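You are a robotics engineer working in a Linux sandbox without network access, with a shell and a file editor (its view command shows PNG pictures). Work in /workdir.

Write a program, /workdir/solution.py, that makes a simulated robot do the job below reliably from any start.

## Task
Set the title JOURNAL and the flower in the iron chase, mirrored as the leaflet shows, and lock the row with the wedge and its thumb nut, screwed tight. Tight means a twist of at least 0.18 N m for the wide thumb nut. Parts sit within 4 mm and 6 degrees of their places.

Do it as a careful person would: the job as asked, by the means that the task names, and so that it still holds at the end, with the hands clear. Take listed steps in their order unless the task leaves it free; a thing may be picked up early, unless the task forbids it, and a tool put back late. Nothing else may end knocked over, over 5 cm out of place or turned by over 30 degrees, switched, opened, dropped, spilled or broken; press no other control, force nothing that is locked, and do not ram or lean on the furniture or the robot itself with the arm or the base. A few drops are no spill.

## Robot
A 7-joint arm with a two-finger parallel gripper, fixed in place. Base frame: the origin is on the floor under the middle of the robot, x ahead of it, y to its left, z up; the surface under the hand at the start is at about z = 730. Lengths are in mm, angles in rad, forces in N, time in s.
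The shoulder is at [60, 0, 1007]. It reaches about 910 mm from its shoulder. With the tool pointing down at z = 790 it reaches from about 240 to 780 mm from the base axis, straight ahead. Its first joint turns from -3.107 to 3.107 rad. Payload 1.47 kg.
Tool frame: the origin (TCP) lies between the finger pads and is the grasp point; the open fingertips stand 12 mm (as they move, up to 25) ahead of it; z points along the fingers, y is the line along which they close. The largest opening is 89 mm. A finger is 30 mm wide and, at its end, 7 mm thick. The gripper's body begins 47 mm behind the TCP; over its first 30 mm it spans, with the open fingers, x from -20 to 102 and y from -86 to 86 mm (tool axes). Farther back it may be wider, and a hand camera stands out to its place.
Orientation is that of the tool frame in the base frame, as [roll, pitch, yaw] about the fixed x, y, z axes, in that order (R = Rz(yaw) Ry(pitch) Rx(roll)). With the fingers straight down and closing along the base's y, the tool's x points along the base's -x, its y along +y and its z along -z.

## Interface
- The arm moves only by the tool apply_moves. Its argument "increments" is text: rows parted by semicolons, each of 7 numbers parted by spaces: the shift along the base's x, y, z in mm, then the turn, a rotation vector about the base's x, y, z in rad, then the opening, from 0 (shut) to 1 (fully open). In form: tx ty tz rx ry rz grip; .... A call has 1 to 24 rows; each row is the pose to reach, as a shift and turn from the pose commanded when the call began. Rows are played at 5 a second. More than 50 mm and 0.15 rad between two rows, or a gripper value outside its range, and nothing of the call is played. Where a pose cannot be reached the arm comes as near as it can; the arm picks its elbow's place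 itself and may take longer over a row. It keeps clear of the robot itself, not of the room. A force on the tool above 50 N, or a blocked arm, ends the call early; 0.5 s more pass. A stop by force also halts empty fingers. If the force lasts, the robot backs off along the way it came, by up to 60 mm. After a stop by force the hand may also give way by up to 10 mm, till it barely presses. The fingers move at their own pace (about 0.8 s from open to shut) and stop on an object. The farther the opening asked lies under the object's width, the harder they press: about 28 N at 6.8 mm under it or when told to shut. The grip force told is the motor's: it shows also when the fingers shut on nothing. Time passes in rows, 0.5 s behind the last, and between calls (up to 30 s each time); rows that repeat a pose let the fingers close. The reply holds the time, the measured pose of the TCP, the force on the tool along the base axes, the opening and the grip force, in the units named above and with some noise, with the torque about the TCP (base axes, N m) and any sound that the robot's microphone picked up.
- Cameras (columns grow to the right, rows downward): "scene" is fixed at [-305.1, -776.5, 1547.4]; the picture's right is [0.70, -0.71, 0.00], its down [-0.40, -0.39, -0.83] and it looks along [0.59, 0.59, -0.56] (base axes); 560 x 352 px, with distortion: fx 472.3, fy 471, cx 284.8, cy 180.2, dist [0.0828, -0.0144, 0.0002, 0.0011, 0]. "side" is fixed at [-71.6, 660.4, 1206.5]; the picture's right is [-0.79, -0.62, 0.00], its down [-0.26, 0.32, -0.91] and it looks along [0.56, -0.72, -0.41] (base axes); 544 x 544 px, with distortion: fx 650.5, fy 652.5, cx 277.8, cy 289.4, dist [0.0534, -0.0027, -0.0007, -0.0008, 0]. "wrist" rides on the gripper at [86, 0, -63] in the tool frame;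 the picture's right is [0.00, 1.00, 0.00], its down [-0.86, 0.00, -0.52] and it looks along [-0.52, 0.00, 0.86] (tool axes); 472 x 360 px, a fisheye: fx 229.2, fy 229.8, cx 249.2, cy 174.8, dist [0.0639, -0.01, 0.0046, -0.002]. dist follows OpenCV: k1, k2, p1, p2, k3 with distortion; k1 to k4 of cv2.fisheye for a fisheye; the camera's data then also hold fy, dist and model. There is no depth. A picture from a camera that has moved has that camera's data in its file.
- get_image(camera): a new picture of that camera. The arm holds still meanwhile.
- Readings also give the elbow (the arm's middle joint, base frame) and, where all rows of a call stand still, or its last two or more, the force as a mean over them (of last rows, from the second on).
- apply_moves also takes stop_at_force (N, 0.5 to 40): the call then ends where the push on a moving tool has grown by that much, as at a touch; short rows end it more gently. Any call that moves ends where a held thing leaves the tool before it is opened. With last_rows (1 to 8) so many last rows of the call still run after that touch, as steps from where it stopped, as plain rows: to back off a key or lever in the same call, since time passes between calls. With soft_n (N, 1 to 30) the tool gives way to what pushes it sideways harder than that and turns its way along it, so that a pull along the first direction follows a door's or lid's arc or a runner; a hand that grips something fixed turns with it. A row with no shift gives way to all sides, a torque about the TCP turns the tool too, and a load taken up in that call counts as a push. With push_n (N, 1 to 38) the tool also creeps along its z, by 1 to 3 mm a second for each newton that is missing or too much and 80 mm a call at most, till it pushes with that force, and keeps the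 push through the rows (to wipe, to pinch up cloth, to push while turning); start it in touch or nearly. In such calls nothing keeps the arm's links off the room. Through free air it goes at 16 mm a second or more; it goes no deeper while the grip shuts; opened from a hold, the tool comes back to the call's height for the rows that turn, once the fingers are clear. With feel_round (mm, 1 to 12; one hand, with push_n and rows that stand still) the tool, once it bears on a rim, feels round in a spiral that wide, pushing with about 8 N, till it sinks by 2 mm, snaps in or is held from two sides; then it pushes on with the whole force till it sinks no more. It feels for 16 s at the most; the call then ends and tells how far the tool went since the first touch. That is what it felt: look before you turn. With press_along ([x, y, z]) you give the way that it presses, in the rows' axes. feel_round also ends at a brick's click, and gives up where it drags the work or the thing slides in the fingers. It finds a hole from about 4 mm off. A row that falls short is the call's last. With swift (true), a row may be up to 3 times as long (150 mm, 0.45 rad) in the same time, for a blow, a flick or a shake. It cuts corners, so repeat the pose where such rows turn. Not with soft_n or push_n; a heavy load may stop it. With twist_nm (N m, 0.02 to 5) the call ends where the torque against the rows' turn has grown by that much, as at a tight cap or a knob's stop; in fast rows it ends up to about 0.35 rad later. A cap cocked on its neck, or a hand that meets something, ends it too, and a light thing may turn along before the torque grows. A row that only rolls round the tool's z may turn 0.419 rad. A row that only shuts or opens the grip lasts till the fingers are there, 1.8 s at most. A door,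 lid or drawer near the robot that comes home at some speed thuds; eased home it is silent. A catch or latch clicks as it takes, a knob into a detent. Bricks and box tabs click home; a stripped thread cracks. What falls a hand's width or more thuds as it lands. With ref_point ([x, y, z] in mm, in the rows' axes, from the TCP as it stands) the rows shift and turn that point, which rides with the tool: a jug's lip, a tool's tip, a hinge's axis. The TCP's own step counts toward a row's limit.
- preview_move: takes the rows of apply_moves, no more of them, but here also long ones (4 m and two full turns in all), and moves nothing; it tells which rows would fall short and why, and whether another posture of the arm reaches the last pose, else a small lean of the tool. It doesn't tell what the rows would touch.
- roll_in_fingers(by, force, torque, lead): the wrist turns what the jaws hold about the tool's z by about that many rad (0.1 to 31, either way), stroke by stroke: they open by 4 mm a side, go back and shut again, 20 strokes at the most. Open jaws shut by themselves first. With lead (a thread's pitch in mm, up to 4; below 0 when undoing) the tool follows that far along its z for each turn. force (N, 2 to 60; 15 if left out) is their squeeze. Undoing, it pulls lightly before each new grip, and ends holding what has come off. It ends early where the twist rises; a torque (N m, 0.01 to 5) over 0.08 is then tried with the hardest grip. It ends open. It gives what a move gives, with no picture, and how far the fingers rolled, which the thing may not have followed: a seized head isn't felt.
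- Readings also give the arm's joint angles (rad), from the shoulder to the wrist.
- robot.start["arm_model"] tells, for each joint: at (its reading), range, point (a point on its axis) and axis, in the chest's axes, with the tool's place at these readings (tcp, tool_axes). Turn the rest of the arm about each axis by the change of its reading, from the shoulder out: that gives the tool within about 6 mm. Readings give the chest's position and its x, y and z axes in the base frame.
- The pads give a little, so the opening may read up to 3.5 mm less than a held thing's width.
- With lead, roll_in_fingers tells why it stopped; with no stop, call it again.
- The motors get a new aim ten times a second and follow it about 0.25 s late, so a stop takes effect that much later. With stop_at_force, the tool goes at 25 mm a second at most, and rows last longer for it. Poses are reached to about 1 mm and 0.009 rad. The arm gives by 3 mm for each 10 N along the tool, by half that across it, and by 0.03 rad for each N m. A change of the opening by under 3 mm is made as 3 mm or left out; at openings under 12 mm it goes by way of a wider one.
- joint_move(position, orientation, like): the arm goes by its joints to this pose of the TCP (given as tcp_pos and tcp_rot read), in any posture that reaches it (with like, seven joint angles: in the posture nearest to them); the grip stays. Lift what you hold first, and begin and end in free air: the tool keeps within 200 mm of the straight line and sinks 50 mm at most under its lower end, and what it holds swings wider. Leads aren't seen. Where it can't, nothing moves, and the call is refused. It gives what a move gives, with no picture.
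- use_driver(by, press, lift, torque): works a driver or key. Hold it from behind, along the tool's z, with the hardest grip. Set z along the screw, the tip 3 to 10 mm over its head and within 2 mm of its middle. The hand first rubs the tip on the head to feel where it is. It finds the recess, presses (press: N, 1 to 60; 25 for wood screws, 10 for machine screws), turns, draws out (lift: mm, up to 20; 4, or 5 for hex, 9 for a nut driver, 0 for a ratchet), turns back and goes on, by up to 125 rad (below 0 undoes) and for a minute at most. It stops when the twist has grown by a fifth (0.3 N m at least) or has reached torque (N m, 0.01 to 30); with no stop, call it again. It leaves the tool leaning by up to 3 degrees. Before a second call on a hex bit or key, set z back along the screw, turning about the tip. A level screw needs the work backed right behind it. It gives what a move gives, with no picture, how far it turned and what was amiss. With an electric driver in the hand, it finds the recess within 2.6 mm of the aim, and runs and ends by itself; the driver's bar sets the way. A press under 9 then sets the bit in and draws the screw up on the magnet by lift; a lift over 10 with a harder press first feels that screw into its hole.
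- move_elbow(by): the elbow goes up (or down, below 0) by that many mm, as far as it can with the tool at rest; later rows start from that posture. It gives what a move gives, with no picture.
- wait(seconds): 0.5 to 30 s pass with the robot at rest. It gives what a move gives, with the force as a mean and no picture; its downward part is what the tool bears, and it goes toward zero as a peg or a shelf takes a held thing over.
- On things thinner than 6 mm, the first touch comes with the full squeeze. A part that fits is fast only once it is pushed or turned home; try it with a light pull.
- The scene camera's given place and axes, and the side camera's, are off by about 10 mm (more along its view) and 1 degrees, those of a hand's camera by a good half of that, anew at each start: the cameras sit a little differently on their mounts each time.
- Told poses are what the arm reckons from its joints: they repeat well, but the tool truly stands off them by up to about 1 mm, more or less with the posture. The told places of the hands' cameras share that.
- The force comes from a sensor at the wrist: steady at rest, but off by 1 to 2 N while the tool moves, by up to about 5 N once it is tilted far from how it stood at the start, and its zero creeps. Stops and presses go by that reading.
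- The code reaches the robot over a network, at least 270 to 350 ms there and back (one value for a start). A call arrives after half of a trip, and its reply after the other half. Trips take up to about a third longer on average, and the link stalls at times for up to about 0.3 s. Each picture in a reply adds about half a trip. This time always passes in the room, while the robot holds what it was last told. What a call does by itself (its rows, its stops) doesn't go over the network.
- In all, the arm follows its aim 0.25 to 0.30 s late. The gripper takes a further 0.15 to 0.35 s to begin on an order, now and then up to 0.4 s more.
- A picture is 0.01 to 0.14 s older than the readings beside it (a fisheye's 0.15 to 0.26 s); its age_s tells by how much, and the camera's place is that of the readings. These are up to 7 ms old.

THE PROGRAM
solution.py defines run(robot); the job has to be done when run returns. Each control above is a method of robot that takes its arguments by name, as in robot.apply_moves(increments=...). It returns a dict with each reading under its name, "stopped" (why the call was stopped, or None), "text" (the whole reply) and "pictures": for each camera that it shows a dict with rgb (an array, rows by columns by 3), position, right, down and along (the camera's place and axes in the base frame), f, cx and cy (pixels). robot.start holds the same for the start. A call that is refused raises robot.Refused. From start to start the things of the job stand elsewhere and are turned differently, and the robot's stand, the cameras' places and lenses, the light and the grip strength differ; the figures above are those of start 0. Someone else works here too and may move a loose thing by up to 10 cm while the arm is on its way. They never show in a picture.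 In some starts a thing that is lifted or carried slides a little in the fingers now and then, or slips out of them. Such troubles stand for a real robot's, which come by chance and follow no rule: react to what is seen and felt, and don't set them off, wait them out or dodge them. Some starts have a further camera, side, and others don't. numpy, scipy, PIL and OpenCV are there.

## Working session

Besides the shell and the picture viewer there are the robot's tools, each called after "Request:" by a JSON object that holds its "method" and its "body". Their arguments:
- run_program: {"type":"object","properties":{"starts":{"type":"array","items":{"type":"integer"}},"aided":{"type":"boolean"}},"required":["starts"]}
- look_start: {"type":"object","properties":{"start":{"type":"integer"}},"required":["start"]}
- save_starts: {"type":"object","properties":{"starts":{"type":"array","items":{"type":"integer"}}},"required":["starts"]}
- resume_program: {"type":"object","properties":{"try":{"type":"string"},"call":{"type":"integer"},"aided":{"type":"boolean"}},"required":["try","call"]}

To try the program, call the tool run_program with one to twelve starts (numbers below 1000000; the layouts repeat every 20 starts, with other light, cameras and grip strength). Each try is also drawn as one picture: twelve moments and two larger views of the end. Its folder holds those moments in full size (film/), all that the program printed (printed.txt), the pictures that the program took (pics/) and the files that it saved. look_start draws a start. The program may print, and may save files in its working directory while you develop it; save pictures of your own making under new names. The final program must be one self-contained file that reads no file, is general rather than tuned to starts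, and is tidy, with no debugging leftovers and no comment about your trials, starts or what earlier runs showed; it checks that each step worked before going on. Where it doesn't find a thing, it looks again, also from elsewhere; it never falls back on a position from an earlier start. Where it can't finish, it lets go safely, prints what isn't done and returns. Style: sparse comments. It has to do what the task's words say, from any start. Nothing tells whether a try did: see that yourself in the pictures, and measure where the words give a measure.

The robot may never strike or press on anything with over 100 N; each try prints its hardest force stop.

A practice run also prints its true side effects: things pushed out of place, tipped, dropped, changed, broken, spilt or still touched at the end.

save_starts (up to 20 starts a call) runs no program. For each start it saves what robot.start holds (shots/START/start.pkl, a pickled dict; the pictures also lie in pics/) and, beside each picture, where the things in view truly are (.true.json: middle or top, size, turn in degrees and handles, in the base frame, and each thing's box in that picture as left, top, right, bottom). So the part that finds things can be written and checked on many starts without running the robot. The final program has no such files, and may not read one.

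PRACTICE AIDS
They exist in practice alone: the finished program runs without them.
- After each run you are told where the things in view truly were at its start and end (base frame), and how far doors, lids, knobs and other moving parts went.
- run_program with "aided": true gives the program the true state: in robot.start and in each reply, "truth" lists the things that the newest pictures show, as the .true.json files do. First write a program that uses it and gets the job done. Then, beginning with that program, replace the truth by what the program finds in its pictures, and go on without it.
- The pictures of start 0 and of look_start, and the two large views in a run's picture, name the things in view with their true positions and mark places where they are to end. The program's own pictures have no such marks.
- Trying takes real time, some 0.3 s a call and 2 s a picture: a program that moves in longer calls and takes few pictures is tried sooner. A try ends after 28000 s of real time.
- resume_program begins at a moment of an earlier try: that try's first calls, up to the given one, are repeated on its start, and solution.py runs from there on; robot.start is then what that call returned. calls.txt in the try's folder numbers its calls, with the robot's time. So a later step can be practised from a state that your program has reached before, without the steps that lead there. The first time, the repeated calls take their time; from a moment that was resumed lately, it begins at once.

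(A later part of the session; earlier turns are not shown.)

```bash
cd /workdir && ls && cat part_vision.py && cat devlib.py && cat t6.py
```

```text
__pycache__
devlib.py
fix0.npy
part_vision.py
pics
runs
shots
solution.py
start0
t1.py
t2.py
t3.py
t4.py
t5.py
t6.py
v
vis.py
"""Sets JOURNAL and the flower in the iron chase and locks the row with the wedge and its thumb nut."""
import cv2
import numpy as np
from scipy import ndimage
from scipy.optimize import least_squares
from scipy.spatial.transform import Rotation

PI = np.pi
ROW = ['J', 'O', 'U', 'R', 'N', 'A', 'L', 'flower']

# Heights above the table, and places along the chase (its x points to the closed end), in mm.
TRAY_FLOOR, CHASE_FLOOR, LOW_WALL, HIGH_WALL, STUD_TOP = 4.0, 10.0, 14.0, 22.0, 29.0
CLOSED_END, STUD_X = 124.3, -105.2
BODY = 30.0


# ---------------------------------------------------------------- geometry

def wrap(angle):
    return (angle + PI) % (2 * PI) - PI


def unit(v):
    return v / (np.linalg.norm(v, axis=-1, keepdims=True) + 1e-12)


def direction(angle):
    return np.array([np.cos(angle), np.sin(angle), 0.0])


def turn(vector):
    return Rotation.from_rotvec(vector).as_matrix()


class Pose:
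    def __init__(self, p=(0, 0, 0), R=np.eye(3)):
        self.p, self.R = np.array(p, float), R

    def __call__(self, points):
        return np.asarray(points, float) @ self.R.T + self.p

    def __matmul__(self, other):
        return Pose(self(other.p), self.R @ other.R)

    def inverse(self):
        return Pose(-self.p @ self.R, self.R.T)

    def nudged(self, step):
        return self @ Pose(step[:3], turn(step[3:]))

    def shifted(self, by):
        return Pose(self.p + by, self.R)

    def at_height(self, z):
        return Pose([*self.p[:2], z], self.R)

    @property
    def yaw(self):
        return np.arctan2(self.R[1, 0], self.R[0, 0])

    @property
    def lean(self):
        return np.arccos(min(1.0, abs(self.R[2, 2])))


def level(x, y, z, yaw):
    return Pose([x, y, z], turn([0, 0, yaw]))


def hits(origins, rays, boxes, nearest=0.0, farthest=np.inf):
    """Which rays meet one of the boxes (rows of x0, x1, y0, y1, z0, z1)?"""
    rays = np.where(abs(rays) < 1e-9, 1e-9, rays)[..., None, :]
    origins = origins[..., None, :]
    a, b = (boxes[:, 0::2] - origins) / rays, (boxes[:, 1::2] - origins) / rays
    enter, leave = np.minimum(a, b).max(-1), np.maximum(a, b).min(-1)
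    return ((leave > enter) & (leave > nearest) & (enter < farthest)).any(-1)


def fingertip(gap):
    """How far the fingertips stand ahead of the TCP at this opening."""
    return float(np.interp(gap, [0, 14, 30, 40, 50, 70, 89], [24.4, 25.4, 25.2, 24.2, 23.0, 19.0, 12.4]))


# ---------------------------------------------------------------- shapes of the parts

def circle(radius, count):
    normals = np.array([direction(a) for a in np.arange(count) * 2 * PI / count])
    return radius * normals, np.cross([0, 0, 1], normals), normals


def line(a, b, normal, step):
    a, b = np.array(a, float), np.array(b, float)
    count = max(2, int(np.linalg.norm(b - a) / step))
    points = a + (np.arange(count)[:, None] + 1) / (count + 1) * (b - a)
    return points, np.tile(unit(b - a), (count, 1)), np.tile(unit(np.array(normal, float)), (count, 1))


def join(edges):
    return tuple(np.vstack(part) for part in zip(*edges))


def silhouette(boxes, eye, step):
    """Points, tangents and outward normals of the boxes' level edges that stand out against the background."""
    edges = []
    for x0, x1, y0, y1, z0, z1 in boxes:
        for z, up in ((z0, -1), (z1, 1)):
            edges += [line((x0, y, z), (x1, y, z), (0, out, up), step) for y, out in ((y0, -1), (y1, 1))]
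            edges += [line((x, y0, z), (x, y1, z), (out, 0, up), step) for x, out in ((x0, -1), (x1, 1))]
    points, tangents, normals = join(edges)
    across = unit(np.cross(tangents, points - eye))
    across *= np.sign((across * normals).sum(1))[:, None]
    keep = np.ones(len(points), bool)
    for margin in (0.05, 2.0):
        keep &= ~hits(eye, points + margin * across - eye, boxes)
    return points[keep], tangents[keep], across[keep]


def arc(x, y, radius, start, end):
    return [(x + radius * np.cos(a), y + radius * np.sin(a)) for a in np.radians(np.linspace(start, end, 13))]


class Block:
    """A type block. Its origin is the middle of the face; y is up in the mirrored glyph."""
    height, channel = 22.0, 'wood'

    def __init__(self, name, width, strokes, pen=2.15, symmetric=False):
        self.name, self.width, self.symmetric = name, width, symmetric
        x, y = np.meshgrid(np.arange(-80, 81) * 0.2, np.arange(-80, 81) * 0.2)
        grid = np.stack([x, y], -1)
        self.clear = np.full(x.shape, np.inf)
        for stroke in map(np.array, strokes):
            for a, b in zip(stroke, stroke[1:]):
                t = np.clip((grid - a) @ (b - a) / ((b - a) @ (b - a) + 1e-9), 0, 1)
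                self.clear = np.minimum(self.clear, np.linalg.norm(grid - a - t[..., None] * (b - a), axis=-1) - pen)
        contours, _ = cv2.findContours((self.clear < 0).astype(np.uint8), cv2.RETR_LIST, cv2.CHAIN_APPROX_NONE)
        j, i = np.vstack(contours)[::5, 0].T
        dy, dx = np.gradient(ndimage.gaussian_filter(self.clear, 2), 0.2)
        normals = np.stack([dx[i, j], dy[i, j], 0 * i], 1)
        smooth = np.linalg.norm(normals, axis=1) > 0.93
        normals = unit(normals)
        points = np.stack([x[i, j], y[i, j], 0 * i + 0.5], 1) - self.clear[i, j][:, None] * normals
        self.outline = points[smooth], np.cross([0, 0, 1], normals[smooth]), normals[smooth]

    def edges(self, eye):
        return self.outline

    def face(self, blur=0.9):
        """Points 1 mm apart on the face, and how much bare wood shows at each."""
        columns = int(self.width - 1.6) // 2
        x, y = np.meshgrid(np.arange(-columns, columns + 1.0), np.arange(-14, 15.0))
        bare = ndimage.gaussian_filter((self.clear > 0).astype(np.float32), blur / 0.2)
        return np.stack([x, y, 0 * x + 0.5], -1), bare[(80 + 5 * y).astype(int), (80 + 5 * x).astype(int)]


class Wedge:
    """Its origin is the top of the hole; x points to the end that meets the row."""
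    name, height, width, channel, symmetric = 'wedge', 12.0, 61.0, 'colour', False
    boxes = np.array([[-18.5, 42.5, -15, 15, -12, 0]])

    def edges(self, eye):
        return join([silhouette(self.boxes, eye, 2.5), circle(3.5, 28)])


class Nut:
    """Its origin is the top of the hole."""
    name, height, width, channel, symmetric = 'nut', 10.0, 26.0, 'colour', True

    def edges(self, eye):
        points, tangents, normals = circle(12.4, 48)
        far = normals @ unit(eye) < 0.1
        return join([(points[far], tangents[far], normals[far]), circle(3.3, 28)])


class Chase:
    """Its origin is on the table under its middle."""
    name, channel = 'chase', 'wood'
    boxes = np.array([[-61.9, 136, -36, 36, 4, HIGH_WALL], [-124.3, -61.9, -36, 36, 4, LOW_WALL],
                      [-136, -124.3, -36, 36, 4, 18]])

    def edges(self, eye):
        return silhouette(self.boxes, eye, 3.0)


CAP = 10.85
BLOCKS = {block.name: block for block in (
    Block('J', 16.8, [[(-4.45, CAP)] + arc(0, -6.4, 4.45, 180, 360) + [(4.45, -5.9)]]),
    Block('O', 24.0, [arc(0, 2.8, 8.05, 0, 180) + arc(0, -2.8, 8.05, 180, 360) + [(8.05, 2.8)]], symmetric=True),
    Block('U', 22.7, [[(-7.45, CAP)] + arc(0, -3.4, 7.45, 180, 360) + [(7.45, CAP)]]),
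    Block('R', 21.7, [[(6.9, -CAP), (6.9, CAP)] + arc(-1.3, 5.45, 5.4, 90, 270) + [(6.9, 0.05)],
                      [(0.3, 0), (-6.9, -CAP)]]),
    Block('N', 25.0, [[(-8.7, CAP), (-8.7, -CAP), (8.7, CAP), (8.7, -CAP)]], symmetric=True),
    Block('A', 26.4, [[(-9.3, -CAP), (0, CAP), (9.3, -CAP)], [(-6.5, -4.3), (6.5, -4.3)]]),
    Block('L', 19.2, [[(5.65, CAP), (5.65, -CAP), (-5.65, -CAP)]]),
    Block('flower', 28.0, [[petal, petal] for petal in ((6.9, 0), (-6.9, 0), (0, 6.9), (0, -6.9))], 4.7, True),
    Block('E', 20.4, [[(-6.1, CAP), (6.1, CAP), (6.1, -CAP), (-6.1, -CAP)], [(6.1, 0), (-3.7, 0)]]),
    Block('T', 18.0, [[(-5.1, CAP), (5.1, CAP)], [(0, CAP), (0, -CAP)]]),
    Block('K', 26.7, [[(9.5, CAP), (9.5, -CAP)], [(-9.5, CAP), (9.5, -2)], [(2.5, 2.5), (-9.5, -CAP)]]))}
WEDGE, NUT, CHASE = Wedge(), Nut(), Chase()


# ---------------------------------------------------------------- the hand camera

MOUNT = Pose([86, 0, -63], Rotation.from_matrix([[0, -0.856, -0.517], [1, 0, 0], [0, -0.517, 0.856]]).as_matrix())


class Picture:
    def __init__(self, data, gap, correction):
        self.data, self.gap = data, gap
        axes = np.array([data['right'], data['down'], data['along']]).T
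        self.told = Pose(data['position'], Rotation.from_matrix(axes).as_matrix())
        self.tool = self.told @ MOUNT.inverse()
        self.correct(correction)
        self.rgb = np.asarray(data['rgb'], np.float32)
        soft = cv2.GaussianBlur(self.rgb, (0, 0), 0.6)
        self.channels = {'wood': (soft @ np.float32([0.5, 1.0, -0.8]))[..., None], 'colour': np.log(soft + 15)}
        self.usable = self._usable()

    def correct(self, correction):
        self.camera = self.told.nudged(correction)
        self.eye = self.camera.p

    def _usable(self):
        """The pixels inside the lens's circle that the gripper leaves free."""
        height, width = self.rgb.shape[:2]
        pixels = np.stack(np.meshgrid(np.arange(width), np.arange(height)), -1)
        rays = self.rays(pixels[::2, ::2])
        inner, tip = self.gap / 2, fingertip(self.gap)
        boxes = [[-45, 45, -90, 90, -200, -42]]
        for y0, y1 in ((inner - 0.5, inner + 13), (-inner - 13, -inner + 0.5)):
            boxes += [[-17, 17, y0, y1, -60, tip + 1.5]]
        for y0, y1 in ((inner - 6, 100), (-100, -inner + 6)):
            boxes += [[-22, 22, y0, y1, -100, tip - 45]]
        free = ~hits(self.tool.inverse()(self.eye), rays @ self.tool.R, np.array(boxes))
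        free &= rays @ self.camera.R[:, 2] > np.cos(0.98)
        free = cv2.resize(free.astype(np.uint8), (width, height), interpolation=cv2.INTER_NEAREST)
        return cv2.erode(free, np.ones((5, 5), np.uint8), borderValue=0).astype(np.float32)

    def _stretch(self, angle):
        k, q = self.data['dist'], angle * angle
        return 1 + q * (k[0] + q * (k[1] + q * (k[2] + q * k[3])))

    def project(self, points):
        d, v = self.data, (np.asarray(points, float) - self.eye) @ self.camera.R
        radius = np.hypot(v[..., 0], v[..., 1]) + 1e-9
        angle = np.minimum(np.arctan2(radius, v[..., 2]), 1.5)
        scale = angle * self._stretch(angle) / radius
        return np.stack([d['f'] * scale * v[..., 0] + d['cx'], d['fy'] * scale * v[..., 1] + d['cy']], -1)

    def rays(self, pixels):
        d = self.data
        a, b = (pixels[..., 0] - d['cx']) / d['f'], (pixels[..., 1] - d['cy']) / d['fy']
        angle = radius = np.hypot(a, b) + 1e-9
        for _ in range(6):
            angle = radius / self._stretch(angle)
        return np.stack([a / radius * np.sin(angle), b / radius * np.sin(angle), np.cos(angle)], -1) @ self.camera.R.T

    def read(self, image, points):
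        """The image's values where these points of the room show."""
        pixels = self.project(points).astype(np.float32)
        flat = pixels if pixels.ndim == 3 else pixels.reshape(1, -1, 2)
        values = cv2.remap(image, flat[..., 0], flat[..., 1], cv2.INTER_LINEAR)
        return values.reshape(pixels.shape[:-1] + values.shape[2:])

    def shows(self, points):
        return self.read(self.usable, points) > 0.99


def plane(pose, half_x, half_y, step):
    """A grid of points in the pose's xy plane."""
    nx, ny = int(half_x / step), int(half_y / step)
    x, y = np.meshgrid(np.arange(-nx, nx + 1) * step, np.arange(-ny, ny + 1) * step)
    return pose(np.stack([x, y, 0 * x], -1))


def find_edges(picture, part, pose, reach):
    """Looks for the part's edges within reach (px) of where the pose puts them."""
    points, tangents, normals = part.edges(pose.inverse()(picture.eye))
    seen = picture.shows(pose(points))
    points, tangents, normals = points[seen], tangents[seen], normals[seen]
    pixels = picture.project(pose(points))
    along = unit(picture.project(pose(points + 0.1 * tangents)) - pixels)
    out = along[:, ::-1] * [1, -1]
    out *= np.sign(((picture.project(pose(points + 0.1 * normals)) - pixels) * out).sum(1))[:, None]
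    offsets = np.arange(-reach - 1, reach + 1.01, 0.25)
    spots = (pixels[:, None, None] + offsets[:, None, None] * out[:, None, None]
             + np.array([-0.8, 0, 0.8])[:, None] * along[:, None, None])
    image = picture.channels[part.channel]
    profile = np.stack([ndimage.map_coordinates(layer, [spots[..., 1], spots[..., 0]], order=1, mode='nearest').mean(2)
                        for layer in image.transpose(2, 0, 1)], -1)
    slope = profile[:, 6:] - profile[:, :-6]
    slope = slope[..., 0] if part.channel == 'wood' else np.linalg.norm(slope, axis=-1)
    slope = ndimage.gaussian_filter1d(slope, 1.5, axis=1, mode='nearest')
    peak = slope.argmax(1)
    inner = np.clip(peak, 1, slope.shape[1] - 2)
    before, top, after = (slope[np.arange(len(peak)), inner + k] for k in (-1, 0, 1))
    offset = offsets[inner + 3] + 0.125 * (before - after) / np.minimum(before - 2 * top + after, -1e-9)
    found = (peak == inner) & (top > (2.5 if part.channel == 'wood' else 0.03))
    return points, pixels + np.clip(offset, -reach - 1, reach + 1)[:, None] * out, out, found


ON_TABLE = (10, 10, 0, 0, 0, 0.2)


def fit(picture, part, pose, reaches=(3, 2, 1.5), freedom=ON_TABLE):
    """Fits the pose to the edges. Returns it, the share of edge points that agree, and its uncertainty."""
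    freedom = np.array(freedom, float)
    free = np.flatnonzero(freedom)
    start, state = pose, np.zeros(6)
    for reach in reaches:
        points, targets, out, found = find_edges(picture, part, start.nudged(state), reach)
        if found.sum() < 12:
            return start, 0.0, freedom

        def miss(x):
            return ((picture.project(start.nudged(x)(points)) - targets) * out).sum(1)

        for scale in (0.6, 0.35, 0.25, 0.25):
            error = miss(state)
            slopes = np.stack([(miss(state + 1e-3 * freedom * np.eye(6)[k]) - error) / 1e-3 for k in free], 1)
            weight = found / (1 + (error / (scale * reach)) ** 2)
            normal = slopes.T @ (weight[:, None] * slopes) + np.eye(len(free))
            pull = slopes.T @ (weight * error) + state[free] / freedom[free]
            state[free] -= freedom[free] * np.linalg.solve(normal, pull)
    doubt = np.zeros(6)
    doubt[free] = freedom[free] * np.sqrt(np.diag(np.linalg.inv(normal)))
    return start.nudged(state), float(np.mean(found & (abs(miss(state)) < 0.8))), doubt


def peaks(score, least, spacing, most):
    rows, columns = np.nonzero((score == ndimage.maximum_filter(score, spacing)) & (score > least))
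    return sorted(zip(rows, columns), key=lambda place: -score[place])[:most]


def likeness(picture, block, pose):
    """How well the picture shows this block's face at this pose, from 0 to 1."""
    points, bare = block.face(max(0.6, np.linalg.norm(pose.p - picture.eye) / 220))
    points = pose(points)
    seen = picture.shows(points)
    if seen.mean() < 0.8:
        return 0.0
    values, bare = picture.read(picture.channels['wood'], points)[seen], bare[seen]
    wood, ink = (np.median(picture.read(picture.rgb, points)[seen][where], 0) for where in (bare > 0.7, bare < 0.3))
    red = ink[0] / (ink[1] + 1) > 1.35 * wood[0] / (wood[1] + 1)
    if red != (block.name == 'flower') or not 0.85 < wood[0] / (wood[1] + 1) < 1.6 or values.std() < 2:
        return 0.0
    return float(np.corrcoef(values, bare)[0, 1])


def find_blocks(picture, middle, half, blocks, yaws):
    """Searches a square around middle (at the height of the faces). Returns (likeness, block, pose), best first."""
    guesses = []
    faces = [(block, block.face(1.1)[1]) for block in blocks]
    for yaw in yaws:
        points = plane(level(*middle, yaw), half + 15, half + 15, 1.0)
        seen = picture.shows(points) & (unit(points - picture.eye)[..., 2] < -0.5)
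        seen = cv2.blur(seen.astype(np.float32), (17, 25)) > 0.85
        image = picture.read(picture.channels['wood'], points)
        image = image + np.float32(2) * (np.indices(image.shape).sum(0) % 2).astype(np.float32)
        for block, face in faces:
            rows, columns = face.shape[0] // 2, face.shape[1] // 2
            inside = np.s_[rows:-rows, columns:-columns]
            score = cv2.matchTemplate(image, face, cv2.TM_CCOEFF_NORMED) * seen[inside]
            if score.max() > 0.55:
                guesses += [(score[place], block, level(*points[inside][place], yaw)) for place in peaks(score, 0.55, 9, 3)]
    results, tried = [], []
    for _, block, pose in sorted(guesses, key=lambda guess: -guess[0]):
        near = [other for other, place in tried if np.linalg.norm(place - pose.p) < 12]
        if block in near or len(near) > 2 or len(tried) > 60:
            continue
        tried.append((block, pose.p))
        pose, share, _ = fit(picture, block, pose)
        if share > 0.6:
            results.append((likeness(picture, block, pose), block, pose))
    kept = []
    for result in sorted(results, key=lambda result: -result[0]):
        if result[0] > 0.75 and all(np.linalg.norm(result[2].p - other[2].p) > 15 for other in kept):
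            kept.append(result)
    return kept


def dark_holes(picture, middle, half):
    points = plane(level(*middle, 0), half + 10, half + 10, 0.7)
    image = np.log(picture.read(picture.rgb.max(2), points) + 8)
    image = cv2.GaussianBlur(image, (0, 0), 1.8)
    around = np.min([np.roll(image, np.round(10 * direction(a)[:2]).astype(int), (0, 1))
                     for a in np.arange(10) * PI / 5], 0)
    seen = cv2.erode(picture.shows(points).astype(np.uint8), np.ones((15, 15), np.uint8), borderValue=0)
    return [points[place] for place in peaks((around - image) * seen, 0.12, 9, 12)]


def find_holed(picture, part, middle, half, yaws):
    """Searches for the wedge or the nut by its hole. Returns the pose, or None."""
    best, best_share = None, 0.6
    for hole in dark_holes(picture, middle, half):
        ring = picture.read(picture.rgb, hole + circle(7.5, 16)[0])
        red, green, blue = np.median(ring, 0) + 1
        if (blue < 0.52 * green and green < 1.1 * red) != (part is NUT) or green > 1.12 * red:
            continue
        poses = [level(*hole, yaw) for yaw in (yaws if part is WEDGE else yaws[:1])]
        pose, share, _ = fit(picture, part, max(poses, key=lambda pose: edge_contrast(picture, part, pose)))
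        if share > best_share and edge_contrast(picture, part, pose) > 0.12:
            best, best_share = pose, share
    return best


def edge_contrast(picture, part, pose):
    points, _, normals = part.edges(pose.inverse()(picture.eye))
    inside, outside = (picture.read(picture.channels['colour'], pose(points + k * normals)) for k in (-2, 2))
    return np.minimum(np.linalg.norm(inside - outside, axis=1), 0.4) @ picture.shows(pose(points)) / len(points)


def find_chase(pictures, middle, half):
    """Searches for an iron frame of the chase's size. Returns the score and a pose, which may be end for end."""
    step = 2.5
    points = plane(level(*middle, 0), half + 150, half + 150, step)
    iron, steepest = np.zeros(points.shape[:2], np.float32), np.full(points.shape[:2], 0.45)
    for picture in pictures:
        rgb = picture.read(picture.rgb, points)
        warmth = (rgb[..., :2].max(-1) - rgb[..., 2]) / (rgb.sum(-1) + 10)
        steep = -unit(points - picture.eye)[..., 2] * picture.shows(points)
        better = steep > steepest
        if better.any():
            cold = np.clip((np.percentile(warmth[steep > 0.45], 70) - warmth - 0.11) / 0.04, -1, 1)
            iron[better], steepest[better] = cold[better], steep[better]
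    best = 0.0, None
    grid = plane(Pose(), 155, 155, step)
    for yaw in np.radians(np.arange(0, 180, 3)):
        x, y = abs(level(0, 0, 0, -yaw)(grid)[..., :2]).transpose(2, 0, 1)
        beyond = np.maximum(x - 136, y - 36)
        kernel = np.zeros(x.shape, np.float32)
        for zone, weight in (((beyond < -2) & (beyond > -16), 0.5), ((beyond > 3) & (y > 39) & (beyond < 14), -0.35),
                             ((beyond > 3) & (y <= 39) & (beyond < 14), -0.15)):
            kernel[zone] = weight / zone.sum()
        score = cv2.filter2D(iron, -1, kernel, borderType=cv2.BORDER_CONSTANT)
        place = np.unravel_index(score.argmax(), score.shape)
        if score[place] > best[0]:
            best = float(score[place]), level(*points[place], yaw)
    return best


def stud_gleam(picture, chase):
    """How much brighter than the iron around it the place of the stud is; None if that is out of view."""
    axis = [[STUD_X, 0, z] for z in np.linspace(CHASE_FLOOR + 4, STUD_TOP, 12)]
    stud, around = (chase(np.vstack([circle(r, 8)[0] + point for r in radii for point in axis]))
                    for radii in ((0.7, 2), (7, 9)))
    if not picture.shows(stud).all():
        return None
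    light = picture.rgb.mean(2)
    return np.percentile(picture.read(light, stud), 90) / (np.percentile(picture.read(light, around), 70) + 3)


def calibrate(sightings, correction, face_z):
    """Finds the camera's true seat on the hand, and the faces' height, from blocks seen in several pictures."""
    pictures = list({id(picture): picture for picture, _, _ in sightings}.values())
    names = sorted({name for _, name, _ in sightings})
    places = [np.median([pose.p[:2] for _, other, pose in sightings if other == name], 0) for name in names]
    pixels = [picture.project(pose([0, 0, 0.5])) for picture, _, pose in sightings]

    def miss(x):
        blocks, play = x[7:7 + 2 * len(names)].reshape(-1, 2), x[7 + 2 * len(names):].reshape(-1, 3)
        for picture in pictures:
            picture.correct(x[:6])
        errors = [picture.project([*blocks[names.index(name)], x[6] + 0.5] + play[pictures.index(picture)]) - pixel
                  for (picture, name, _), pixel in zip(sightings, pixels)]
        return np.concatenate([np.ravel(errors) / 0.2, play.ravel() / 0.25, x[:3] / 8, x[3:6] / 0.02])

    start = np.concatenate([correction, [face_z], *places, np.zeros(3 * len(pictures))])
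    solution = least_squares(miss, start, loss='soft_l1', f_scale=1.5, x_scale='jac')
    scatter = 0.2 * np.percentile(abs(miss(solution.x)[:2 * len(sightings)]), 85)
    return solution.x[:6], solution.x[6], scatter
import numpy as np, pickle
from scipy.spatial.transform import Rotation as Rot
def tool(h, tilt=0.0):
    c, s = np.cos(h), np.sin(h)
    return np.array([[c, s, 0], [s, -c, 0], [0, 0, -1.]]) @ Rot.from_euler('y', tilt).as_matrix()
class Dev:
    def __init__(s, robot):
        s.r = robot; s.log = []; s.g = 1.0; s.th = {}; s.take(robot.start)
        if s.o['gripper_width'] < 85: s.g = s.o['gripper_width'] / 89
    def take(s, o):
        for t in o.get('truth') or []: s.th[t['name'].replace('letter ', '').replace(' block', '').split()[-1]] = t
        if 'tcp_pos' not in o: return o
        s.o = o; s.p = np.array(o['tcp_pos']); s.R = Rot.from_euler('xyz', o['tcp_rot']).as_matrix(); s.q = np.array(o['joint angles'])
        h = np.arctan2(s.R[1, 0], s.R[0, 0]); guess = np.arctan2(s.p[1], s.p[0]) - s.q[6]
        s.h = h + 2 * np.pi * np.round((guess - h) / 2 / np.pi)
        s.tilt = np.arcsin(np.clip(s.R[2, 0], -1, 1))
        return o
    def say(s, tag=''):
        o = s.o
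        print(tag, 't', o['clock'], 'p', o['tcp_pos'], 'h %.3f' % s.h, 'F', o['wrist_force'], 'T', o['wrist_torque'], 'w', o['gripper_width'], o['gripper_force'], 'q', np.round(s.q, 2), o['stopped'] or '', [l for l in o['text'].split('\n') if not l.startswith(('clock', 'tcp', 'wrist', 'gripper', 'joint', 'elbow', 'chest'))] or '')
    def move(s, p, h=None, tilt=0., g=None, step=40., hold=0, **kw):
        p = np.array(p, float); h = s.h if h is None else h
        if g is not None: s.g = g
        for _ in range(20):
            d = p - s.p
            n = int(max(1, np.ceil(np.linalg.norm(d) / step), np.ceil((abs(h - s.h) + abs(tilt - s.tilt)) / .13)))
            m = min(n, 24 - hold); rows = []
            for k in list(range(1, m + 1)) + [m] * hold:
                f = k / n
                w = Rot.from_matrix(tool(s.h + (h - s.h) * f, s.tilt + (tilt - s.tilt) * f) @ s.R.T).as_rotvec()
                rows.append('%.2f %.2f %.2f %.4f %.4f %.4f %.3f' % (*(d * f), *w, s.g))
            s.take(s.r.apply_moves(increments=';'.join(rows), **kw))
            if m == n or s.o['stopped']: break
        return s.o
    def grip(s, g):
        s.g = g
        return s.take(s.r.apply_moves(increments=';'.join(['0 0 0 0 0 0 %.3f' % g] * 3)))
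    def shot(s, tag):
        o = s.r.get_image(camera='wrist'); s.take(o)
        s.log.append(dict(tag=tag, pic=o['pictures']['wrist'], truth=dict(s.th), o={k: v for k, v in s.o.items() if k not in ('pictures', 'truth')}))
        return s.log[-1]
    def save(s): pickle.dump(s.log, open('log.pkl', 'wb'))
    def home(s, p, h):
        az = np.arctan2(p[1], p[0])
        s.take(s.r.joint_move(position=list(map(float, p)), orientation=list(Rot.from_matrix(tool(h)).as_euler('xyz')), like=[az, 0, 0, 1.9, 0, 1.2, az - h]))
    def over(s, c, h, z, back=50, tilt=0.):
        return s.move([c[0] - back * np.cos(h), c[1] - back * np.sin(h), z], h, tilt, hold=1)
from part_vision import *
import pickle,sys,time
np.set_printoptions(precision=2,suppress=True,linewidth=170)
key=lambda n:'ornament' if n=='flower' else n.lower()
ALL=np.radians(np.arange(0,360,10))
for s in sys.argv[1:]:
    log=pickle.load(open(f'runs/006_start{s}/log.pkl','rb')); th=log[-1]['truth']
    pics=[Picture(l['pic'],88.8,np.zeros(6)) for l in log]
    print('== start',s)
    t=time.time()
    for i in (0,1,2,3,4,5):
        p=pics[i]; H=p.eye[2]-756; mid=p.eye-.3*H*direction(p.tool.yaw); mid[2]=756
        if i<4: mid[0]=500
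        r=find_blocks(p,mid,230 if i<4 else 150,BLOCKS.values(),ALL)
        out=[]
        for sc,b,po in r:
            tr=th.get(key(b.name)); e=np.linalg.norm(po.p[:2]-tr['centre'][:2]) if tr else 99; a=np.degrees(wrap(po.yaw-np.radians(tr['yaw']))) if tr else 0
            if b.symmetric: a=(a+45)%90-45
            out.append('%s %.2f'%(b.name,sc)+('' if e<10 and abs(a)<6 else ' BAD(%.0f %.0f)'%(e,a)))
        print(i,', '.join(out))
    print('t',time.time()-t); t=time.time()
    for i,part,z in((4,NUT,744),(19,NUT,744),(5,WEDGE,746),(13,WEDGE,746),(4,WEDGE,746),(5,NUT,744),(0,WEDGE,746),(3,NUT,744)):
        p=pics[i]; H=p.eye[2]-756; mid=p.eye-.3*H*direction(p.tool.yaw); mid[2]=z
        po=find_holed(p,part,mid,150,np.radians(np.arange(0,360,5))); tr=th[part.name]
        print(i,part.name,None if po is None else (po([12*(part is WEDGE),0,0])[:2]-tr['centre'][:2], round(np.degrees(po.yaw)-tr['yaw'])*(part is WEDGE)),end=' | ')
    print('t',time.time()-t); t=time.time()
    sc,po=find_chase(pics[:4],[500,0,748],250); tr=log[0]['truth'].get('chase',log[2]['truth']['chase'])
    print('chase',sc,po.p[:2]-tr['centre'][:2],np.degrees(po.yaw)-tr['yaw'],'t',time.time()-t)
    # calibration
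    corr=np.zeros(6); fz=756
    for it in range(2):
        sight=[]
        for p in pics[5:13]:
            for n in ('O','E','R','L','flower'):
                tr=th[key(n)]
                for sc,b,po in find_blocks(p,[*tr['centre'][:2],fz],14,[BLOCKS[n]],[np.radians(tr['yaw'])])[:1]: sight.append((p,n,po))
        corr,fz,scat=calibrate(sight,corr,fz)
        print('cal',len(sight),corr*[1,1,1,57,57,57],round(fz,2),round(scat,2))
    for p in pics: p.correct(corr)
    for i in range(14,19):
        tr=log[i]['truth']['chase']; g=level(*tr['centre'][:2],fz-26,np.radians(tr['yaw']))
        po,sh,db=fit(pics[i],CHASE,g,(5,3,1.5)); fl=g@level(0,0,0,PI); po2,sh2,_=fit(pics[i],CHASE,fl,(5,3,1.5))
        print(' chase',i,(g.inverse()@po).p[:2],round(np.degrees((g.inverse()@po).yaw),2),'share %.2f/%.2f'%(sh,sh2),db[[0,1,5]]*[1,1,57],[None if x is None else round(float(x),2) for x in(stud_gleam(pics[i],po),stud_gleam(pics[i],po2))])
    np.save(f'runs/006_start{s}/corr.npy',[*corr,fz])
```

View /workdir/start0/pics/000_scene.png

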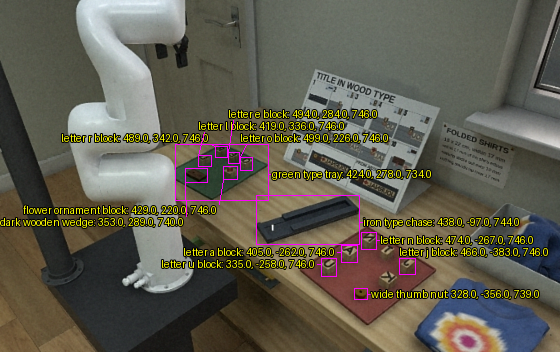

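View /workdir/start0/pics/000_side.png

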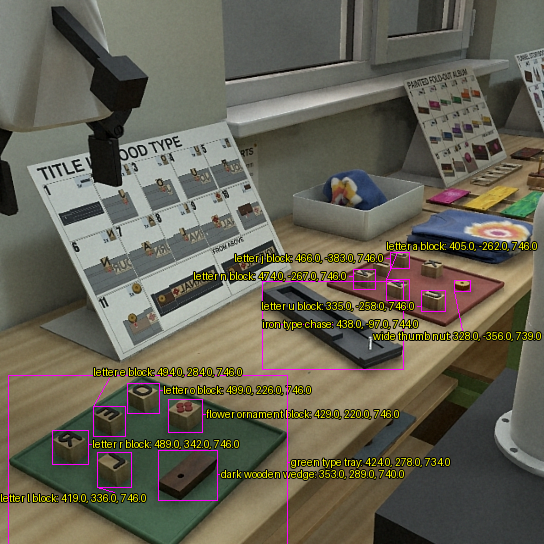

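```bash
cd /workdir && cat solution.py && ls runs runs/006_start1 runs/006_start1/pics v | head -120 && python3 -c "
import pickle
log=pickle.load(open('runs/006_start1/log.pkl','rb'))
for k,v in log[-1]['truth'].items(): print(k,v)
print(log[-1]['o'])
print({k:(v if k!='rgb' else v.shape) for k,v in log[-1]['pic'].items()})
"
```

```text
import sys; sys.path.insert(0, '/workdir')
from devlib import *
def run(robot):
    d = Dev(robot)
    d.move([min(d.p[0], 430), d.p[1], 1080])
    d.home([470, 330, 1030], 1.57); d.say('home')
    for y in (330, 110, -110, -330):
        d.move([470, y, 1030], 1.57, hold=1); d.shot('survey')
    red = np.mean([d.th[n]['centre'] for n in 'uanj'], 0)
    d.over(red, 1.57, 880, -10); d.shot('red'); d.say()
    green = np.mean([d.th[n]['centre'] for n in ('o', 'r', 'l', 'ornament')], 0)
    d.over(green, 1.57, 880, -10); d.shot('green')
    for h, z, b, t in [(2.9, 810, 20, 0), (1.57, 810, 30, 0), (1.57, 850, -50, .4), (1.57, 850, -30, -.25), (-1.57, 880, 50, 0), (-1.57, 810, 10, 0), (-1.57, 850, -50, .4)]:
        d.over(green, h, z, b, t); d.shot('cal')
    d.over(d.th['wedge']['centre'], -1.57, 810, 40); d.shot('wedge')
    def frame():
        ch = d.th['chase']; a = np.radians(ch['yaw']); cc = np.array(ch['centre']); az = np.arctan2(cc[1], cc[0])
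        h = a if np.cos(a) < 0 else a + np.pi
        return az + (h - az + np.pi) % (2 * np.pi) - np.pi, np.array([np.cos(a), np.sin(a), 0]), cc
    h, u, cc = frame(); d.over(cc, -1.57, 930, 0); d.shot('chase')
    h, u, cc = frame(); d.over(cc, h, 900, 0); d.shot('chase'); d.say('chase')
    for sx in (110, 0, -105):
        h, u, cc = frame(); d.over(cc + sx * u, h, 800, 0); d.shot('chase'); d.say('low')
    d.over(cc, h, 850, 0)
    d.over(d.th['nut']['centre'], 1.57, 850, 40)
    d.over(d.th['nut']['centre'], 1.57, 810, 40); d.shot('nut'); d.say('nut')
    d.save()
runs:
002_start5
003_start5
004_start0
005_start0
006_start1
006_start10
006_start2
006_start7
006_start8
006_start9

runs/006_start1:
calls.txt
corr.npy
film
film.png
log.pkl
pics
printed.txt
solution.py

runs/006_start1/pics:
000_scene.json
000_scene.png
000_side.json
000_side.png
000_wrist.json
000_wrist.png
005_wrist.json
005_wrist.png
007_wrist.json
007_wrist.png
010_wrist.json
010_wrist.png
012_wrist.json
012_wrist.png
015_wrist.json
015_wrist.png
017_wrist.json
017_wrist.png
020_wrist.json
020_wrist.png
022_wrist.json
022_wrist.png
025_wrist.json
025_wrist.png
027_wrist.json
027_wrist.png
031_wrist.json
031_wrist.png
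033_wrist.json
033_wrist.png
036_wrist.json
036_wrist.png
038_wrist.json
038_wrist.png
041_wrist.json
041_wrist.png
045_wrist.json
045_wrist.png
048_wrist.json
048_wrist.png
050_wrist.json
050_wrist.png
052_wrist.json
052_wrist.png
057_wrist.json
057_wrist.png

v:
a.png
b.png
c.png
chase {'name': 'iron type chase', 'centre': [606.0, 67.0, 744.0], 'size': [272.0, 72.0, 29.0], 'yaw': -33.0, 'tilt': 0, 'foot_top_z': [730.0, 759.0]}
j {'name': 'letter j block', 'centre': [668.0, -286.0, 746.0], 'size': [17.0, 30.0, 23.0], 'yaw': -83.0, 'tilt': 0, 'foot_top_z': [734.0, 757.0]}
o {'name': 'letter o block', 'centre': [648.0, 247.0, 746.0], 'size': [24.0, 30.0, 23.0], 'yaw': -107.0, 'tilt': 0, 'foot_top_z': [734.0, 757.0]}
u {'name': 'letter u block', 'centre': [520.0, -180.0, 746.0], 'size': [23.0, 30.0, 23.0], 'yaw': -84.0, 'tilt': 0, 'foot_top_z': [734.0, 757.0]}
r {'name': 'letter r block', 'centre': [674.0, 360.0, 746.0], 'size': [22.0, 30.0, 23.0], 'yaw': -105.0, 'tilt': 0, 'foot_top_z': [734.0, 757.0]}
n {'name': 'letter n block', 'centre': [660.0, -171.0, 746.0], 'size': [25.0, 30.0, 23.0], 'yaw': -82.0, 'tilt': 0, 'foot_top_z': [734.0, 757.0]}
a {'name': 'letter a block', 'centre': [590.0, -176.0, 746.0], 'size': [26.0, 30.0, 23.0], 'yaw': -83.0, 'tilt': 0, 'foot_top_z': [734.0, 757.0]}
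l {'name': 'letter l block', 'centre': [606.0, 375.0, 746.0], 'size': [19.0, 30.0, 23.0], 'yaw': -107.0, 'tilt': 0, 'foot_top_z': [734.0, 757.0]}
ornament {'name': 'flower ornament block', 'centre': [580.0, 262.0, 746.0], 'size': [28.0, 30.0, 23.0], 'yaw': -101.0, 'tilt': 0, 'foot_top_z': [734.0, 757.0]}
wedge {'name': 'dark wooden wedge', 'centre': [528.0, 351.0, 740.0], 'size': [61.0, 30.0, 12.0], 'yaw': -103.0, 'tilt': 0, 'foot_top_z': [734.0, 746.0]}
nut {'name': 'wide thumb nut', 'centre': [527.0, -279.0, 739.0], 'size': [26.0, 26.0, 10.0], 'yaw': -86.0, 'tilt': 0, 'foot_top_z': [734.0, 744.0]}
tray {'name': 'red type tray', 'centre': [594.0, -233.0, 734.0], 'size': [210.0, 240.0, 9.0], 'yaw': -86.0, 'tilt': 0, 'foot_top_z': [730.0, 739.0]}
e {'name': 'letter e block', 'centre': [661.0, 303.0, 746.0], 'size': [20.0, 30.0, 23.0], 'yaw': -105.0, 'tilt': 0, 'foot_top_z': [734.0, 757.0]}
k {'name': 'letter k block', 'centre': [598.0, -291.0, 746.0], 'size': [27.0, 30.0, 23.0], 'yaw': -83.0, 'tilt': 0, 'foot_top_z': [734.0, 757.0]}
t {'name': 'letter t block', 'centre': [664.0, -229.0, 746.0], 'size': [18.0, 30.0, 23.0], 'yaw': -82.0, 'tilt': 0, 'foot_top_z': [734.0, 757.0]}
leaflet {'name': 'typesetting leaflet', 'centre': [863.0, -72.0, 863.0], 'size': [420.0, 193.0, 265.0], 'yaw': -88.0, 'tilt': 0, 'foot_top_z': [730.0, 995.0]}
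t-shirt {'name': 'folded blue t-shirt', 'centre': [575.0, -530.0, 740.0], 'size': [189.0, 229.0, 21.0], 'yaw': -91.0, 'tilt': 0, 'foot_top_z': [728.0, 752.0]}
{'stopped': None, 'text': "clock: 75.9\ntcp_pos: [527.0, -318.6, 810.1]\ntcp_rot: [3.14, 0.003, 1.576]\nwrist_force: [0.2, 0.0, 0.0]\nwrist_torque: [0.0, 0.05, 0.01]\ngripper_width: 88.8\ngripper_force: 0.0\njoint angles: [-0.045, 0.607, -0.634, 1.813, 0.456, 0.869, -2.47]\nelbow: [260.0, -40.0, 1223.9]\njoints allow a turn about the tool's z of: [5.934, -1.396]\nchest position: [-0.1, 0.1, 1007.1]\nchest axes: [[1.0, 0.0, 0.0], [0.0, 1.0, 0.0], [0.0, 0.0, 1.0]]", 'clock': 75.9, 'tcp_pos': [527.0, -318.6, 810.1], 'tcp_rot': [3.14, 0.003, 1.576], 'wrist_force': [0.2, 0.0, 0.0], 'wrist_torque': [0.0, 0.05, 0.01], 'gripper_width': 88.8, 'gripper_force': 0.0, 'joint angles': [-0.045, 0.607, -0.634, 1.813, 0.456, 0.869, -2.47], 'elbow': [260.0, -40.0, 1223.9], "joints allow a turn about the tool's z of": [5.934, -1.396], 'chest position': [-0.1, 0.1, 1007.1], 'chest axes': [[1.0, 0.0, 0.0], [0.0, 1.0, 0.0], [0.0, 0.0, 1.0]]}
{'position': array([ 526.8, -232.8,  872.9]), 'right': array([1.    , 0.0055, 0.0017]), 'down': array([ 0.0038, -0.8541,  0.5202]), 'along': array([ 0.0043, -0.5202, -0.8541]), 'f': 229.2, 'cx': 249.2, 'cy': 174.8, 'fy': 229.8, 'dist': array([ 0.0639, -0.01  ,  0.0046, -0.002 ]), 'model': 'fisheye', 'age_s': 0.25, 'rgb': (360, 472, 3)}
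```

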